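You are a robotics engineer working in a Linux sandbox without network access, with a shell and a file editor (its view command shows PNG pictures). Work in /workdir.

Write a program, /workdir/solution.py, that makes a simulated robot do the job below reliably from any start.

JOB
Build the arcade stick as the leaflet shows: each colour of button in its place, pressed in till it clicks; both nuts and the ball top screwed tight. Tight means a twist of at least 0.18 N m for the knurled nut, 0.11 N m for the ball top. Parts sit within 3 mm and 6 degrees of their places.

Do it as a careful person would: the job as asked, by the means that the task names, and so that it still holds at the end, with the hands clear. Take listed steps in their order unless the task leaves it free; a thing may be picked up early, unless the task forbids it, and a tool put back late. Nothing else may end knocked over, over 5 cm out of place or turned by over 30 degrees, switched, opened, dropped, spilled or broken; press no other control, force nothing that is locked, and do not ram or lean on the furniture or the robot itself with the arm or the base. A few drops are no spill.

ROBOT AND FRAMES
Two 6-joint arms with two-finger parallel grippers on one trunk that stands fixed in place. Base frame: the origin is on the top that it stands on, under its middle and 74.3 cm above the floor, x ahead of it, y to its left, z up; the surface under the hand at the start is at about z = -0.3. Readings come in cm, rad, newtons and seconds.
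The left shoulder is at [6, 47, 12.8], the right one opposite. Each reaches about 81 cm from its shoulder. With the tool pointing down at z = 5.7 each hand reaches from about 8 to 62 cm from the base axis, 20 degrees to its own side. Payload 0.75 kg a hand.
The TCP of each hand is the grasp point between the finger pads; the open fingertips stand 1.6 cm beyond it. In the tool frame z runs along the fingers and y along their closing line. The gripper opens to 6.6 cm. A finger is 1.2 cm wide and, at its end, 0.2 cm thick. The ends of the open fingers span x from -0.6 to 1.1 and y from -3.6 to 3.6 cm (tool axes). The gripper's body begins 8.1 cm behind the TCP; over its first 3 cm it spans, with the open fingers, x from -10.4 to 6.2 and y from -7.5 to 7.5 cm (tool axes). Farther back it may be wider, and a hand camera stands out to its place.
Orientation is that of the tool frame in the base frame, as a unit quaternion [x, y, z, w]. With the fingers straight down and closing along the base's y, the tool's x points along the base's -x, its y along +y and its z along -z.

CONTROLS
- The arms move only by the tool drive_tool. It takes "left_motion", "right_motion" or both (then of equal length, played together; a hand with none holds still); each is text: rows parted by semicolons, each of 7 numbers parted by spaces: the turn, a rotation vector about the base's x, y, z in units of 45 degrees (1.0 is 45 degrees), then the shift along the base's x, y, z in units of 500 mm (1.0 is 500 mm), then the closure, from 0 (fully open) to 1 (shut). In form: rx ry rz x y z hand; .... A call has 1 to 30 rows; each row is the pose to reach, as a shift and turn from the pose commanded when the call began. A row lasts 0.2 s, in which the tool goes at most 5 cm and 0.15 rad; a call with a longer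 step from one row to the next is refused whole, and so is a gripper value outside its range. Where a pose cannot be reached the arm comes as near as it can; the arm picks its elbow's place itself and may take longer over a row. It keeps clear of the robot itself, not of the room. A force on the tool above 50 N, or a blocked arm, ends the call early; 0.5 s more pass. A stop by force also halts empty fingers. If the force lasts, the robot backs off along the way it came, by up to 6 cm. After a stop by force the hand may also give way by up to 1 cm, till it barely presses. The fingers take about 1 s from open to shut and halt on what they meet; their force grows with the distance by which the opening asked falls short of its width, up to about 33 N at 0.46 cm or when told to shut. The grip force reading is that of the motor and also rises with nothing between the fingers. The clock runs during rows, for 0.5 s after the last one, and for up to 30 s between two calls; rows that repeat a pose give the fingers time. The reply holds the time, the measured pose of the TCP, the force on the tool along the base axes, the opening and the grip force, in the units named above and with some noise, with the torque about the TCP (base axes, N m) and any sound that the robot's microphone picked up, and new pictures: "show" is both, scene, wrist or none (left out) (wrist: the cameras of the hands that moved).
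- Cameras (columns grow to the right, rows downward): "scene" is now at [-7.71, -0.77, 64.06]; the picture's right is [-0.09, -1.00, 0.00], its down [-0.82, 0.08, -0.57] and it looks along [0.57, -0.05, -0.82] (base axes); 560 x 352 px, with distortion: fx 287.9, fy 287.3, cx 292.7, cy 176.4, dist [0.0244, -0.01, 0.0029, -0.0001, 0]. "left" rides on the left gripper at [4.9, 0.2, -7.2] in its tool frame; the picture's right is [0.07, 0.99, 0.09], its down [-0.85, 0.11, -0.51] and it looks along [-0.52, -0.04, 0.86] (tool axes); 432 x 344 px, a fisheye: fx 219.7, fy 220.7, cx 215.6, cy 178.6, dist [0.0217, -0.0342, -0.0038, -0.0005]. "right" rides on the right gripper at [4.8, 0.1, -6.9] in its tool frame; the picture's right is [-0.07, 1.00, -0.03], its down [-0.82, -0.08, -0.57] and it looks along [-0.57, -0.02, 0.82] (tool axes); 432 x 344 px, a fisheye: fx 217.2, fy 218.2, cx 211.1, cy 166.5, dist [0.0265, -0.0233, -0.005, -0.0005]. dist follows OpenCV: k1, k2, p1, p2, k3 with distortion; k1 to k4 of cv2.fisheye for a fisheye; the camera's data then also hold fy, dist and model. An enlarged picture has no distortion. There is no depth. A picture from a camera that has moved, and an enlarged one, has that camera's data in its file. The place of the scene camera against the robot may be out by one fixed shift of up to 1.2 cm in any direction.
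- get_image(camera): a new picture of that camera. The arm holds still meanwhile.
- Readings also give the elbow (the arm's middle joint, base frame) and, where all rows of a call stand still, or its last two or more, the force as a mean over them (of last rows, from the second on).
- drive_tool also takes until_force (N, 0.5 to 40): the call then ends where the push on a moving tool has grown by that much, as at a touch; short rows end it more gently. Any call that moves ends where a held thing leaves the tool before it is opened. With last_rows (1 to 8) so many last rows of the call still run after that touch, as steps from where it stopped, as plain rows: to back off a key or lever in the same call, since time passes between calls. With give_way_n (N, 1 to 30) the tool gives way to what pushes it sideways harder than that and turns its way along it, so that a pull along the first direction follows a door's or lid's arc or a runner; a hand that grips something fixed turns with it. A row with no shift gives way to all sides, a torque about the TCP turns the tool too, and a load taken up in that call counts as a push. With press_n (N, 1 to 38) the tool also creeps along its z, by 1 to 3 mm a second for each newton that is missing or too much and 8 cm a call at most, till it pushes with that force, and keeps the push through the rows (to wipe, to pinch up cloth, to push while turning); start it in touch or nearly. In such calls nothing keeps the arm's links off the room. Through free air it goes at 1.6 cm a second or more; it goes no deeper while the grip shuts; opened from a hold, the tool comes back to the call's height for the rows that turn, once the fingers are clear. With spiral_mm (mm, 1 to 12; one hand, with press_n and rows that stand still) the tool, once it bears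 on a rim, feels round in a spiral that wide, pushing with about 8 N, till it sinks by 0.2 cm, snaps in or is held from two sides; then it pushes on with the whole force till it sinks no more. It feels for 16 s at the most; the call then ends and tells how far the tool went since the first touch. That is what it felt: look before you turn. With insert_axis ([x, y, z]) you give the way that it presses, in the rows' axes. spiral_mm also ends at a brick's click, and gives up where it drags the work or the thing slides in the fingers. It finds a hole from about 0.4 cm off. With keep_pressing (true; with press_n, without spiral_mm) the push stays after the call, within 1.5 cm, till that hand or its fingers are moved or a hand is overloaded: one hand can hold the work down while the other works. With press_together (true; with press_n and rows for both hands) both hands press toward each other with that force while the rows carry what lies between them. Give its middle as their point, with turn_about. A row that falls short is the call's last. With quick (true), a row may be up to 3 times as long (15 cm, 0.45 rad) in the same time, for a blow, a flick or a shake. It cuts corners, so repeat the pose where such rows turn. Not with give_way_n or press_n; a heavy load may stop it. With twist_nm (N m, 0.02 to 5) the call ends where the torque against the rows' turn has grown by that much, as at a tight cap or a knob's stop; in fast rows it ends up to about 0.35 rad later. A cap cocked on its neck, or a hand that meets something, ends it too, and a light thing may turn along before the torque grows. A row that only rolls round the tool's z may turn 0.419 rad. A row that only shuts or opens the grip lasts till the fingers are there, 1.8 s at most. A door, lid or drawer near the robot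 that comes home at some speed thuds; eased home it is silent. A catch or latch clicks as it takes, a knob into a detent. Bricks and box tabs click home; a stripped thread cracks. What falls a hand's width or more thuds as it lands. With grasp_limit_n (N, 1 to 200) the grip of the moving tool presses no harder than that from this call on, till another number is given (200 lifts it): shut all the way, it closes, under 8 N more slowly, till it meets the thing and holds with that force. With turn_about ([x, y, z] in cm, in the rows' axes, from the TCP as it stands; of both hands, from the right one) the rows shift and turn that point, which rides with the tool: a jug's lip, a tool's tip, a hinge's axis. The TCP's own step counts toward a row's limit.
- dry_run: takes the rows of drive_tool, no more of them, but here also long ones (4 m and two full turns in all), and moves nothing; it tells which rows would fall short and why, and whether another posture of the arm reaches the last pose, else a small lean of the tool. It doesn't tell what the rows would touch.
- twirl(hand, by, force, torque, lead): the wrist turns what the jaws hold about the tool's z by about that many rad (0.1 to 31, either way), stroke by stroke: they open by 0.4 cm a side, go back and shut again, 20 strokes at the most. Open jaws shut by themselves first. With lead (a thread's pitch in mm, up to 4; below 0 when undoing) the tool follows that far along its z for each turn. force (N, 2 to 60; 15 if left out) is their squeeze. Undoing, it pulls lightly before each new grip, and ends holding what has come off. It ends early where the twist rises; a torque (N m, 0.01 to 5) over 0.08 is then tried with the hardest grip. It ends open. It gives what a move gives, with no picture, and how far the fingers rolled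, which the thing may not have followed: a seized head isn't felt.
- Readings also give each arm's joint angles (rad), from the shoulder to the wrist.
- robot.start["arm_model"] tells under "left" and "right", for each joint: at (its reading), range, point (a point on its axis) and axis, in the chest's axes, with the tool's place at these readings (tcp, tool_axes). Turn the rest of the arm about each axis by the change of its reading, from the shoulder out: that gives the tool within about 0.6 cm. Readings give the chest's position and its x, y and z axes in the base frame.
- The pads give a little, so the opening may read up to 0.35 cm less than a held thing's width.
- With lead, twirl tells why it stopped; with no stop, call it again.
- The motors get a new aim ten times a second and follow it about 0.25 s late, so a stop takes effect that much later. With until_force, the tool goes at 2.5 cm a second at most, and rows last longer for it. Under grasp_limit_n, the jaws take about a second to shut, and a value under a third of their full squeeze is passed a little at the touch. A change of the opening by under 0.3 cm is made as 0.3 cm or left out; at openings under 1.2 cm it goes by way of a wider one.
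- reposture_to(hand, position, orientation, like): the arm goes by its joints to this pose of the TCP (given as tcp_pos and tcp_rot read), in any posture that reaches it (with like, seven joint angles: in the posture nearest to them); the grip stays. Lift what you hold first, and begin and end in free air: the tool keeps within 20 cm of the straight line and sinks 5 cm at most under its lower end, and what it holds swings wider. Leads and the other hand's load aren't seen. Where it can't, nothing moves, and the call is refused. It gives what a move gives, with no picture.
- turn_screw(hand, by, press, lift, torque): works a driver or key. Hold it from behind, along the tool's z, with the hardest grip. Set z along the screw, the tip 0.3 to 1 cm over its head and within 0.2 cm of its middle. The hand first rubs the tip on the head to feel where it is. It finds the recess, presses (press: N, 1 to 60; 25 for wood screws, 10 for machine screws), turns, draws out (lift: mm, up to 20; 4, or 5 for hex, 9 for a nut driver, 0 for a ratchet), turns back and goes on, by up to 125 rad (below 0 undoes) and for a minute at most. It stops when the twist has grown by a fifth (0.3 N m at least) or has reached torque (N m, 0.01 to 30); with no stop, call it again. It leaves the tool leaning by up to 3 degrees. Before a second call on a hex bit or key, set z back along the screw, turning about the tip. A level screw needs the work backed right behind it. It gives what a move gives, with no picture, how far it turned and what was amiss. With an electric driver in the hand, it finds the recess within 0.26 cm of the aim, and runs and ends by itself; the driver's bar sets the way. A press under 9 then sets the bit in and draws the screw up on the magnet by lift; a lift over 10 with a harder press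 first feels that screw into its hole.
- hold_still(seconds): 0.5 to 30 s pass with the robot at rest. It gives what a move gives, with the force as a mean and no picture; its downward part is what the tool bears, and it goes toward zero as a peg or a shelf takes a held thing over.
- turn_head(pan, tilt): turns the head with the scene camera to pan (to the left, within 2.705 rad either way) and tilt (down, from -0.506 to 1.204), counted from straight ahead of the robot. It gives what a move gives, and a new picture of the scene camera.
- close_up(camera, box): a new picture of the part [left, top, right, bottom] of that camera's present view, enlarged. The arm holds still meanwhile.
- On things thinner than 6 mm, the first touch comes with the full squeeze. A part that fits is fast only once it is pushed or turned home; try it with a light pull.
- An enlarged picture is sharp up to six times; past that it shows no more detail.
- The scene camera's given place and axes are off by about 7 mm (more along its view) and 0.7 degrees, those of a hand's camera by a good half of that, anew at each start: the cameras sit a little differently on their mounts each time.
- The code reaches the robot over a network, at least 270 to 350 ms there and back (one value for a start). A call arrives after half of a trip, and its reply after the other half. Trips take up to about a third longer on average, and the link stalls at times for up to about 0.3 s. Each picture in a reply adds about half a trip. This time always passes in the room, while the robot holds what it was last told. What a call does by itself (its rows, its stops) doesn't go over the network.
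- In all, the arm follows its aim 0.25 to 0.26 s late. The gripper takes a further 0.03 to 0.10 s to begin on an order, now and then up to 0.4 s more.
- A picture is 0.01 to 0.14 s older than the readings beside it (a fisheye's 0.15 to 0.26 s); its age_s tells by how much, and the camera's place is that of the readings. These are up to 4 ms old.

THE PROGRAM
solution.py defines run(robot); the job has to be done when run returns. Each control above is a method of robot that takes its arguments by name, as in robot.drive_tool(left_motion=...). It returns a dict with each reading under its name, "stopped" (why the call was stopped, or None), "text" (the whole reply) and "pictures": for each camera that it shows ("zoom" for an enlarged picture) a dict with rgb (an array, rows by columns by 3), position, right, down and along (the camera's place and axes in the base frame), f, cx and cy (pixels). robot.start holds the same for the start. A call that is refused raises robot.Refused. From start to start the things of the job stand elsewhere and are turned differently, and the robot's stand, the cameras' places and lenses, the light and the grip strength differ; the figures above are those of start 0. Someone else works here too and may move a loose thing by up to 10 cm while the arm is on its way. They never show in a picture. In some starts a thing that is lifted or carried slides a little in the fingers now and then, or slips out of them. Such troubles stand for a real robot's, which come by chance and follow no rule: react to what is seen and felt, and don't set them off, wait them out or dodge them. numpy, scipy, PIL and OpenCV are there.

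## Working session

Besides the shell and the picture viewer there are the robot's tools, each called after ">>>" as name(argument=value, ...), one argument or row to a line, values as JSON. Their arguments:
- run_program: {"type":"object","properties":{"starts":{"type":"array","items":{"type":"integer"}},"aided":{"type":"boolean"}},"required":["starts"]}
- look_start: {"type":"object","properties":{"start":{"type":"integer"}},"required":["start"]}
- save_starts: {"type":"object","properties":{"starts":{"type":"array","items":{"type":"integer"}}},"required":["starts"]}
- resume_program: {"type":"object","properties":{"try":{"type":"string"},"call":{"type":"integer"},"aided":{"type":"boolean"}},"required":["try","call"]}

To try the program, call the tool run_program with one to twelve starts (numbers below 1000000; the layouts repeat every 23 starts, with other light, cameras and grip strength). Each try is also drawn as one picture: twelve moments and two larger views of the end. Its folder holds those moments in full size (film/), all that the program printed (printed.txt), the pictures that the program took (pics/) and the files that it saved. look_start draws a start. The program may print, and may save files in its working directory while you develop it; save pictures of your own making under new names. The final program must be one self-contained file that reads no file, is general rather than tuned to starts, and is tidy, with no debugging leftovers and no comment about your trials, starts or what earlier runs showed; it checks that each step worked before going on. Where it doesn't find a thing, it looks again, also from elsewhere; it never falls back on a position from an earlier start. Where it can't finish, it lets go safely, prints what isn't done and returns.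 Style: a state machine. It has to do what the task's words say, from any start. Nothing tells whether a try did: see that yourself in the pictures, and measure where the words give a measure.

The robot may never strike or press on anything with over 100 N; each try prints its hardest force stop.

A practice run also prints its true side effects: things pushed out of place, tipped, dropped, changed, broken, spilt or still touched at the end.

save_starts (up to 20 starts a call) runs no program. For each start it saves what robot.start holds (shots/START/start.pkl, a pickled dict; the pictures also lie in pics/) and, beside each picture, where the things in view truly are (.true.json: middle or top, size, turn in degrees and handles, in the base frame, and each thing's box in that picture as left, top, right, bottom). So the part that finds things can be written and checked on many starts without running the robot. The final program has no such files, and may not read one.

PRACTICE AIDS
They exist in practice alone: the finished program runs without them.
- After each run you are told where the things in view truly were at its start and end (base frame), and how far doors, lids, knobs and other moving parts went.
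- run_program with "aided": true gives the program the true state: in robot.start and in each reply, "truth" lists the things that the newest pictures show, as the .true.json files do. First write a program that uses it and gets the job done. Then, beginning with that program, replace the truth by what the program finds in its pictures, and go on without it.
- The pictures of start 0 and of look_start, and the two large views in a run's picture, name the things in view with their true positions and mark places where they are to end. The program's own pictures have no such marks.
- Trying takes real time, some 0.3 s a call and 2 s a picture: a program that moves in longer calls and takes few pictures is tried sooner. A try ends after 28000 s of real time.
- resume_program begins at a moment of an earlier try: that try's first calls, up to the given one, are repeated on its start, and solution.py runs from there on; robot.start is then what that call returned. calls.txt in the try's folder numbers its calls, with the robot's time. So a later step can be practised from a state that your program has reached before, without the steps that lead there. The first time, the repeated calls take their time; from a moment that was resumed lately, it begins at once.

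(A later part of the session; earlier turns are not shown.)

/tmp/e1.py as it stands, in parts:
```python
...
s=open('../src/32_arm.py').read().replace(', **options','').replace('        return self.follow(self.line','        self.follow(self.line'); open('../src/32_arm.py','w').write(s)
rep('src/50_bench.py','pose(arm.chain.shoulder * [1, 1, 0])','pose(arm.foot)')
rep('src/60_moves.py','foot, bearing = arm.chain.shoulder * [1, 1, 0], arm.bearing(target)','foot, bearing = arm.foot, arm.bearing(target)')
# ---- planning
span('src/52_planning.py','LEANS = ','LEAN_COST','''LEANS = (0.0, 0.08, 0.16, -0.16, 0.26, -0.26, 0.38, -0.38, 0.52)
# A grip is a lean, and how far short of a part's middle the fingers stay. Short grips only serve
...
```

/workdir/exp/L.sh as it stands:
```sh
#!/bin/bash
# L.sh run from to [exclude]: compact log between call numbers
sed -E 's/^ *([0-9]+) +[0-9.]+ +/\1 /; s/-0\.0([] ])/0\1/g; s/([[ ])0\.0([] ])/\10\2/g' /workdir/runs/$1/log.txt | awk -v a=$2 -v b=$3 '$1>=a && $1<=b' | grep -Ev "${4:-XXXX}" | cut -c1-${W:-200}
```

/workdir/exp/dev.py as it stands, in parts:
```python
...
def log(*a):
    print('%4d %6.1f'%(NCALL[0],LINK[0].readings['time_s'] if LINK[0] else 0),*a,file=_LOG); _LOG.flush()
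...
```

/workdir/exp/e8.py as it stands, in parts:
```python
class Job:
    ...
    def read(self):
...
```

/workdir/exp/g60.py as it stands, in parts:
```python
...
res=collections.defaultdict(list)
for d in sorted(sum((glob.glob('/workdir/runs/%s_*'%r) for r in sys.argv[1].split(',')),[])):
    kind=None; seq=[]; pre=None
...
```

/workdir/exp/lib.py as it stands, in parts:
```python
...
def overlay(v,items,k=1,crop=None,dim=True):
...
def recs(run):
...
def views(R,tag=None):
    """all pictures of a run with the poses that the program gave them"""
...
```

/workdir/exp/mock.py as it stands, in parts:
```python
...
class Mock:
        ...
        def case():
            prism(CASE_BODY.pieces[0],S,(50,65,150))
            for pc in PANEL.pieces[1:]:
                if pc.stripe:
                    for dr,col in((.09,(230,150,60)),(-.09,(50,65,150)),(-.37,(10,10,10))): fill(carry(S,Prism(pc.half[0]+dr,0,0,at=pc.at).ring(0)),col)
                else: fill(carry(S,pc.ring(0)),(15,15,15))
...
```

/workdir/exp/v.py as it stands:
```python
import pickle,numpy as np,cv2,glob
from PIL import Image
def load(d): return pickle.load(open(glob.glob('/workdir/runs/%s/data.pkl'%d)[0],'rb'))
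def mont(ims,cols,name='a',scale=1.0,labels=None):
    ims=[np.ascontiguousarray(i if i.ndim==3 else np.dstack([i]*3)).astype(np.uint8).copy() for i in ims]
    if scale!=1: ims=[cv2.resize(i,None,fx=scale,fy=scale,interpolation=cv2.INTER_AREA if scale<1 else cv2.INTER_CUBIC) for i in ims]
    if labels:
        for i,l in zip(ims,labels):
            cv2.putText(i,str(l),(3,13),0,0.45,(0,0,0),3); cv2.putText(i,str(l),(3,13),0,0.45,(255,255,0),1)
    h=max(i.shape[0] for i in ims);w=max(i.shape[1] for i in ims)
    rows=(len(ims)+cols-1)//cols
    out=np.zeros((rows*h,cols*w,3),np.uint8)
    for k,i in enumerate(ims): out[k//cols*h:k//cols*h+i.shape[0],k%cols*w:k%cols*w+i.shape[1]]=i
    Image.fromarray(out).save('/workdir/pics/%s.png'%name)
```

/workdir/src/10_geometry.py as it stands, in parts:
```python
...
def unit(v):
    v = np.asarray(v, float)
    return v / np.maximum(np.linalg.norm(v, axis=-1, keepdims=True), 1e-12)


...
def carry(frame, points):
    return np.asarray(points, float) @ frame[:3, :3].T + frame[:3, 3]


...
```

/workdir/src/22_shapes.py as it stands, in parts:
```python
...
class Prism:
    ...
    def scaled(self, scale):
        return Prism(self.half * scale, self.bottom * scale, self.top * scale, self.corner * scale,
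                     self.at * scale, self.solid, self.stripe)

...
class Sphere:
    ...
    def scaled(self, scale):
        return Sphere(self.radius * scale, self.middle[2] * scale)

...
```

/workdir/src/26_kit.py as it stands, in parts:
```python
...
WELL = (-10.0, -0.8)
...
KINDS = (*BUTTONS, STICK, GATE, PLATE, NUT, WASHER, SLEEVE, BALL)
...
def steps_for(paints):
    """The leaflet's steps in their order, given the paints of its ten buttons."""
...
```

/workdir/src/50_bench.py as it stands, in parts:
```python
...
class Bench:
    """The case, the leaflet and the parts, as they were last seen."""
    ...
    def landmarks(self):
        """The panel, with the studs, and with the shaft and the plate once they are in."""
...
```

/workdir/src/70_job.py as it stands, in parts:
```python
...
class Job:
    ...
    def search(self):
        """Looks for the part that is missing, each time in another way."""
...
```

```bash
cd /workdir; for s in 80 106; do n=$(grep "STEP ball" runs/033_start$s/log.txt | head -1 | awk '{print $1}'); echo == $s; W=100 exp/L.sh 033_start$s $n $((n+150)) "settle|roll|trim|sway 1|sink 8|sink 6" | grep -v "z 6\.\|case" | awk '{ if ($0 ~ /sink 1[23]/) {last=$0} else { if (last!="") print last; last=""; print } }' | head -42; done
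```

```text
== 80
902 CHECK -0.15 panel z 4.32 TRUE [2.2 0.1] z [5.2, 8.1] tilt 0
902 STEP ball top left cost 0.1 lean -0.00  r 26 52
904 hover 1.00 [1.4 -0.4 -6.8 0 0.0 0]
909 held 1.00 [1.2 0.3 0 0 0 0.0] open 3.20/3.33
911 held 0.95 [-0.4 0.2 0 0 0 0] open 3.20/3.33
911 sight miss [0.2 -0.1 0] z 7.61 TRUE [3.2 0.1] z [11.9, 15.2] tilt 2
915 held 0.90 [0 -0.1 0 0 0.0 0] open 3.20/3.33
915 sight miss [-0.2 0.3 0] z 5.48 TRUE [2.3 0.1] z [9.9, 13.1] tilt 1
924 sink 13 miss [-3.3 -5.0 0] z 4.67 F 2
926 amends [0.8 -1.2 -2.3]
936 sink 12 sway 2.0 miss [-0.3 1.7 0] z 4.90 F 5
936 SETBACK insert the ball top catches on its way in
939 held 0.95 [0 0 0 0 0 0] open 3.20/3.33
942 held 0.90 [0.1 0 0 0.0 0 0.0] open 3.20/3.33
942 sight miss [-0.4 0 0.0] z 5.38 TRUE [2.4 0.3] z [9.5, 12.8] tilt 1
948 sink 13 miss [-5.7 -2.8 0] z 4.92 F 2
951 amends [0.8 -1.1 -2.1]
961 sink 12 sway 2.0 miss [-0.5 1.2 0] z 4.89 F 4
961 SETBACK insert the ball top catches on its way in
965 held 1.00 [0.1 -0.1 0 0 0.0 0] open 3.20/3.33
965 sight miss [0.2 0.1 0] z 5.92 TRUE [2.5 -0.6] z [10.1, 13.3] tilt 1
967 held 0.95 [-0.1 0 0 0 0 0] open 3.20/3.33
967 sight miss [-0.2 -0.4 0] z 5.52 TRUE [2.5 0.4] z [9.7, 12.9] tilt 1
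973 sink 13 miss [-4.8 -1.8 0] z 4.92 F 10
976 amends [0.7 -1.0 -1.9]
985 sink 12 sway 2.0 miss [-0.3 1.5 0] z 4.87 F 7
985 SETBACK insert the ball top catches on its way in
988 held 0.88 [0.1 0 0 0.0 0 0] open 3.20/3.33
988 sight miss [0.8 -1.0 0] z 5.91 TRUE [1.6 0.7] z [10.0, 13.4] tilt 3
990 held 0.95 [0.1 0 0 0.0 0 0.0] open 3.20/3.33
990 sight miss [-0.9 1.2 0] z 5.23 TRUE [2.6 -1.3] z [9.4, 12.7] tilt 2
995 sink 13 miss [-2.5 -1.5 0] z 4.88 F 1
997 amends [0.8 -1.1 -2.2]
1007 sink 12 sway 2.0 miss [-0.5 1.8 0] z 4.86 F 9
1007 SETBACK insert the ball top catches on its way in
1010 held 0.90 [-0.1 0 0 0 0 0] open 3.20/3.33
1010 sight miss [0.1 -0.2 0] z 5.98 TRUE [2.6 0.6] z [10.1, 13.4] tilt 2
1013 held 0.98 [-0.1 0 0 0 0 0] open 3.20/3.33
1013 sight miss [-0.2 -1.2 0] z 5.15 TRUE [2.7 1.6] z [9.2, 12.6] tilt 3
1020 sink 13 miss [-5.8 -2.1 0] z 4.93 F 2
1023 amends [0.7 -1.0 -2.0]
1032 sink 12 sway 2.0 miss [-1.5 2.3 0] z 4.91 F 11
== 106
835 >> dry_run ['every row is in reach']
835 STEP ball top left cost 0 lean -0.00  r 18 48
837 hover 1.00 [4.3 2.2 -6.0 0 0 0.0]
842 held 1.00 [0.4 0.1 0 0 0 0] open 3.19/3.34
844 held 0.81 [-0.4 0.1 0 0 0 0.0] open 3.19/3.34
846 held 0.89 [-0.1 0 0 0 0 0] open 3.19/3.34
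846 sight miss [-0.2 -0.7 0] z 5.26 TRUE [2.7 -0.2] z [10.0, 13.2] tilt 1
854 sink 13 miss [-3.1 -1.5 0] z 4.69 F 6
856 amends [0.9 -1.0 -2.1]
866 sink 12 sway 2.0 miss [0.1 -0.1 0] z 4.91 F 10
866 SETBACK insert the ball top catches on its way in
869 held 0.76 [0 0 0 0.0 0 0.0] open 3.19/3.34
871 held 0.81 [0 0 0 0 0 0] open 3.19/3.34
871 sight miss [0.2 0.9 0] z 5.49 TRUE [2.8 -1.2] z [10.0, 13.3] tilt 1
879 sink 13 miss [-3.2 -3.0 0] z 4.94 F 1
881 amends [0.7 -0.9 -1.7]
892 sink 12 sway 2.0 miss [-0.8 -0.4 0] z 4.88 F 10
892 SETBACK insert the ball top catches on its way in
896 held 0.84 [0 0 0 0.0 0 0.0] open 3.19/3.34
899 held 0.84 [0 0 0 0.0 0 0.0] open 3.19/3.34
899 sight miss [-0.3 0 0] z 5.47 TRUE [2.9 -0.2] z [10.0, 13.3] tilt 1
910 sink 13 miss [-6.5 0.7 0] z 4.88 F 6
914 amends [0.9 -1.0 -2.0]
925 sink 12 sway 2.0 miss [-1.5 1.2 0] z 4.87 F 7
925 SETBACK insert the ball top catches on its way in
928 held 0.95 [0 0 0 0.0 0 0.0] open 3.17/3.34
930 held 0.89 [0 0 0 0 0 0] open 3.17/3.34
930 sight miss [-0.3 -0.1 0] z 5.49 TRUE [2.8 0.4] z [10.0, 13.3] tilt 2
935 sink 13 miss [-4.1 0.7 0] z 4.92 F 5
937 amends [0.8 -0.9 -1.9]
945 sink 12 sway 2.0 miss [1.1 1.5 0] z 4.90 F 4
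945 SETBACK insert the ball top catches on its way in
948 held 0.84 [0.4 0 0 0.0 0.1 0] open 3.17/3.34
951 held 0.97 [-0.1 0 0 0 0 0] open 3.17/3.34
951 sight miss [0.6 0.6 0] z 5.26 TRUE [2.1 -0.9] z [9.8, 13.1] tilt 2
956 sink 13 miss [-7.0 -0.8 0] z 4.91 F 7
958 amends [0.8 -0.9 -1.8]
967 sink 13 miss [-1.2 0.8 0] z 4.50 F 5
970 release miss [-0.4 0.7 0] z 4.43
```

```bash
cd /workdir/exp; sed -n 10,22p dev.py | cut -c1-220; cat > g66.py <<'EOF'
"""ball: (true - estimated) offset from the shaft in the tool's axes vs sounded height error"""
from lib import *
import re
rows=[]
for d in sorted(sum((glob.glob('/workdir/runs/%s_*'%r) for r in ('025','028','030','031','032','033')),[])):
    run=d.split('/')[-1]; L=open(d+'/log.txt').read()
    if 'STEP ball' not in L: continue
    L=L[L.index('STEP ball'):]; m=re.search(r' (\d+) +[\d.]+ +amends \[(.*)\]',L)
    if not m: continue
    am=np.array(m[2].split(),float); R=recs(run); sc=[r['scale'] for r in R if r['kind']=='cal'][0]; E=[]
    for r in R:
        if r['kind']=='fit' and r['name']=='ball top' and r['tag']=='insert' and r['n']<int(m[1]):
            n=r['n']; case=[q['frame'] for q in R if q['kind']=='fit' and q['n']==n and q['name']=='case']
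            T=[q for q in R if q['kind']=='call' and q['n']==n][0]; T=T.get('truth') or T.get('reply',T.get('r',{})).get('truth')
            tb=[t['centre'] for t in T if 'ball' in t['name']]; ts=[t['centre'] for t in T if re.search('unit|sleeve|washer',t['name'])]
            if not(case and tb and ts): continue
            est=r['frame'][:3,3]-carry(case[0],np.r_[WELL,4.9]*sc); est=carry(r['frame'],Z*1.55*sc)-carry(case[0],np.r_[WELL,4.9]*sc)
            v=views([q for q in R if q['n']==n or q['kind']=='cal'])[0]; s=unit((r['frame'][:3,3]-v.eye)*[1,1,0])
            e=(np.array(tb[0])-np.mean(ts,0)-est)*10; E.append((e[:2]@s[:2],e[:2]@np.cross(Z,s)[:2]))
    if E:
        e=np.mean(E,0); tries=L.count('ball top catches'); a=am[:2]@s[:2]
        ts=[t for t in R[0]['start']['truth'] if 'case' in t['name']]
        rows.append((a,*e,am[2],tries)); print(run[1:3]+'/'+run[9:],'%.1f %.1f %.1f%s'%(a,e[0],e[1],' T%d'%tries if tries else ''),end='; ')
A=np.array(rows); print('\n',len(A),'mean',A.mean(0),'sd',A.std(0),'slope',np.polyfit(A[:,0],A[:,1],1),'resid with amend',(A[:,1]+A[:,0]).mean(),(A[:,1]+A[:,0]).std())
EOF
timeout 570 python3 g66.py
```

```text
def _logged_call(self,control,**arguments):
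    LINK[0]=self
    r=_call(self,control,**arguments); NCALL[0]+=1
    extra=[l for l in r['text'].split('\n') if l and not l.startswith(('left_','right_','chest','head','time_s','left joints','right joints')) and 'f, cx' not in l and not l.startswith('stops so far')]
    if extra: log('  >>',control,extra)
    rec('call',control=control,args={k:v for k,v in arguments.items() if 'motion' not in k},pics={c:{k:v for k,v in p.items() if k!='rgb'} for c,p in r['pictures'].items()},
        truth=r.get('truth') if r['pictures'] else None,st={k:v for k,v in self.readings.items() if k.startswith(('left_','right_','time'))})
    return r
Link.call=_logged_call
_follow=Arm.follow
def _logged_follow(self,path,*a,**o):
    q0=self.posture; s0=self.slack.copy(); r=_follow(self,path,*a,**o)
    rec('move',side=self.side,q0=q0,s0=s0,path=np.array(path),q1=self.posture,s1=self.slack.copy(),goal=self.chain.forward(path[-1]),got=self.tool)
25/13 -1.6 -0.9 0.8; 25/15 -0.9 1.4 -1.2; 25/16 -0.2 -1.2 1.2; 25/17 0.2 1.2 -0.6; 25/18 -0.7 0.9 0.3; 25/6 0.6 0.3 0.7; 25/8 -0.1 1.3 0.2; 28/24 -2.7 1.5 0.8; 28/25 0.1 -0.7 -0.6; 28/26 -0.2 1.3 0.1; 28/27 -0.9 -0.4 -0.9; 28/28 -0.4 0.4 -0.9; 28/32 -0.4 0.1 -0.7; 28/35 -0.9 1.2 0.4; 28/37 -0.8 -1.2 0.4; 30/47 -0.2 0.2 -1.3; 30/52 0.9 -0.1 0.6; 30/54 0.1 1.8 0.3; 30/56 -0.6 -1.0 1.6; 30/57 0.8 -0.2 0.7; 30/60 0.5 2.0 0.6 T5; 30/61 -1.7 -1.1 -1.2; 30/64 -0.8 -0.1 -0.3; 31/55 -0.4 -151.4 -59.0; 31/60 0.1 1.6 -67.5; 31/61 -3.2 88.1 -89.5; 31/63 0.1 -65.5 -94.2; 32/71 0.8 0.4 0.1; 32/73 -0.2 1.3 -0.1; 32/77 0.1 -0.1 -1.4; 32/78 0.1 0.7 0.5; 32/82 -0.3 0.7 0.2; 32/86 0.1 -0.2 -0.5; 33/104 -0.6 -0.6 1.2 T1; 33/106 1.3 0.4 -0.2 T4; 33/107 -0.8 1.1 -0.8; 33/111 3.3 -1.8 -0.7; 33/72 -0.3 1.0 0.3 T1; 33/80 1.4 0.7 0.4 T8; 33/98 0.1 0.4 0.4; 
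 40 mean [-0.2  -2.91 -7.74  0.33  0.47] sd [ 1.07 29.44 23.75  1.27  1.57] slope [-5.78 -4.09] resid with amend -3.1166453808345342 29.23818568894944
```

```bash
cd /workdir/exp; cat > g67.py <<'EOF'
from lib import *
ims=[]
for arg in sys.argv[1:]:
    run,n=arg.split(':'); n=int(n); R=recs(run); sc=[r['scale'] for r in R if r['kind']=='cal'][0]
    v=views([r for r in R if r['n']==n or r['kind']=='cal'])[0]
    F={r['name']=='case':r for r in R if r['kind']=='fit' and r['n']==n}
    b=Bench([],F[True]['frame'],sc); b.fitted=steps_for(['red']*10)[:13]
    it=[(b.landmarks(),b.case)]+([([k for k in KINDS if k.name==F[False]['name']][0].shape.scaled(sc),F[False]['frame'])] if False in F else [])
    ims.append(overlay(v,it,k=1.5,dim=False))
mont(ims,2,'a')
EOF
python3 g67.py 033_start80:911 033_start106:846
```

```text
(no output)
```

View /workdir/pics/a.png

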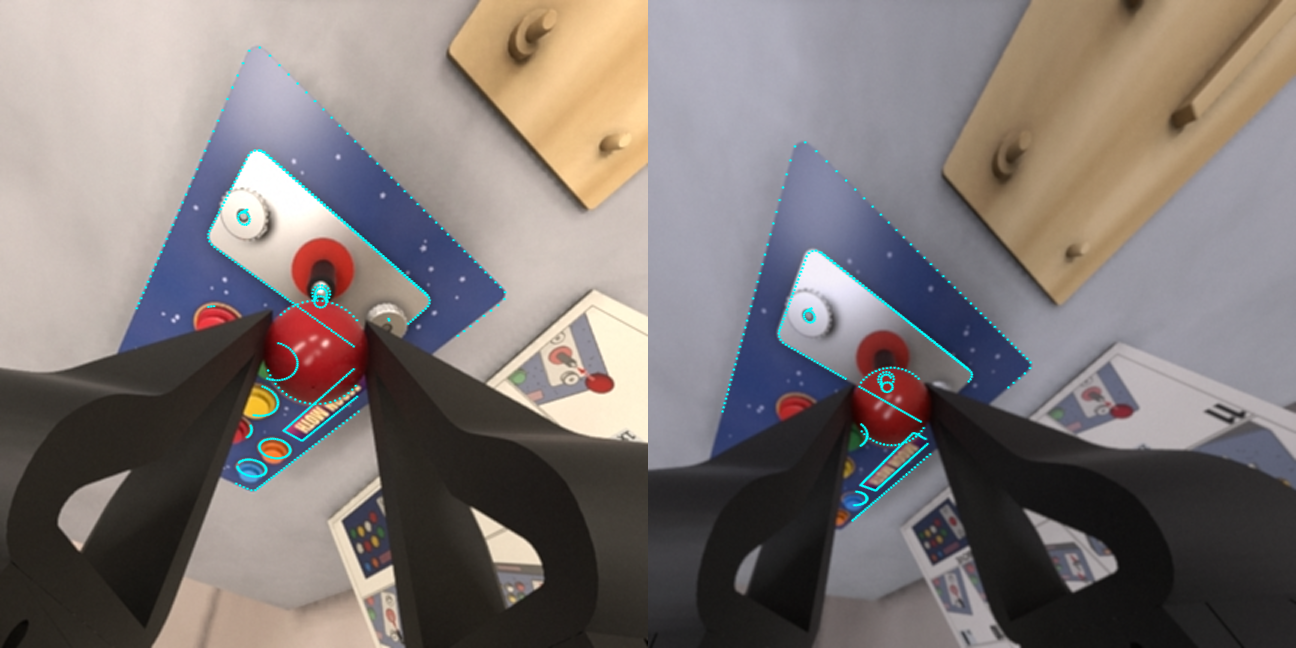

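```bash
cd /workdir/exp; python3 - <<'EOF'
s=open('g66.py').read()
s=s.replace("'030','031',","'030',").replace("if re.search('unit|sleeve|washer',t['name'])]","if re.search('unit|sleeve|washer|plate',t['name'])]")
s=s.replace("E.append((e[:2]@s[:2],e[:2]@np.cross(Z,s)[:2]))","""mm=re.search(r' %d +[\\d.]+ +sight miss \\[(.*?)\\] z (\\S+)'%n,'\\n '+L.replace('\\n','\\n ')); ms=np.array(mm[1].split(),float)[:2]; e2=(np.array(tb[0])-np.mean(ts,0))[:2]*10+ms
            E.append((e[:2]@s[:2],e[:2]@np.cross(Z,s)[:2],e2@s[:2],e2@np.cross(Z,s)[:2],(est[2]-1.55*sc-(float(mm[2])-4.9)*sc)*10))""")
s=s.replace("r' (\\d+) +[\\d.]+ +amends","r'(\\d+) +[\\d.]+ +amends")
s=s[:s.index("        rows.append")]+"""        rows.append((a,*e,am[2],tries))
        if tries or abs(a+e[2])>1.6: print(run,'a %.1f raw %.1f %.1f used %.1f %.1f dz raw %.1f sound %.1f T%d'%rows[-1])
A=np.array(rows); np.save('/tmp/ball.npy',A); print(len(A),'mean',A.mean(0),'sd',A.std(0),'slope',np.polyfit(A[:,0],A[:,3],1),'resid with amend',(A[:,3]+A[:,0]).mean(),(A[:,3]+A[:,0]).std(),'dz',np.polyfit(A[:,6],A[:,5],1),(A[:,5]+A[:,6]).std())
"""
open('g66.py','w').write(s)
EOF
timeout 570 python3 g66.py
```

```text
028_start24 a -2.7 raw 1.2 0.8 used 0.7 0.8 dz raw -0.9 sound 3.6 T0
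030_start52 a 0.9 raw -0.1 0.5 used 0.8 0.4 dz raw -0.7 sound -0.7 T0
030_start54 a 0.1 raw 1.9 0.6 used 2.3 0.7 dz raw -0.0 sound -0.2 T0
030_start57 a 0.8 raw 0.1 0.6 used 0.8 0.4 dz raw -0.1 sound -1.2 T0
030_start60 a 0.5 raw 1.6 0.7 used 2.0 0.7 dz raw -0.7 sound -0.7 T5
030_start65 a 2.0 raw -0.8 -0.8 used -0.9 -0.7 dz raw -0.3 sound -1.0 T1
032_start73 a -0.2 raw 1.1 -0.3 used 2.2 -0.3 dz raw -2.0 sound 0.4 T0
032_start74 a 1.3 raw 0.6 1.2 used 0.6 1.8 dz raw -0.3 sound -1.5 T0
033_start104 a -0.6 raw -0.4 1.0 used 1.8 1.2 dz raw -2.6 sound 0.9 T1
033_start106 a 1.3 raw 0.5 0.0 used 1.1 0.2 dz raw -0.4 sound -2.1 T4
033_start72 a -0.3 raw 0.8 0.5 used 1.2 0.3 dz raw -0.7 sound 0.4 T1
033_start80 a 1.4 raw 0.4 0.4 used 0.1 0.8 dz raw -0.1 sound -2.3 T8
47 mean [ 0.03  0.27  0.14  0.6   0.24 -0.38  0.17  0.43] sd [1.2  0.79 0.61 1.2  0.61 0.83 1.26 1.45] slope [-0.67  0.62] resid with amend 0.6239248393207943 0.9821043505442862 dz [-0.22 -0.35] 1.262662955851146
```

```bash
cd /workdir; wc -l src/*.py
```

```text
    13 src/00_head.py
    80 src/10_geometry.py
   120 src/20_view.py
   163 src/22_shapes.py
   110 src/24_fitting.py
   106 src/26_kit.py
    72 src/30_kinematics.py
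   271 src/32_arm.py
    35 src/33_head.py
    59 src/34_room.py
    98 src/40_calibration.py
    50 src/42_case.py
    67 src/43_leaflet.py
   109 src/44_parts.py
   104 src/50_bench.py
   202 src/52_planning.py
    67 src/60_moves.py
   292 src/62_handling.py
    80 src/64_screwing.py
   363 src/70_job.py
  2461 total
```

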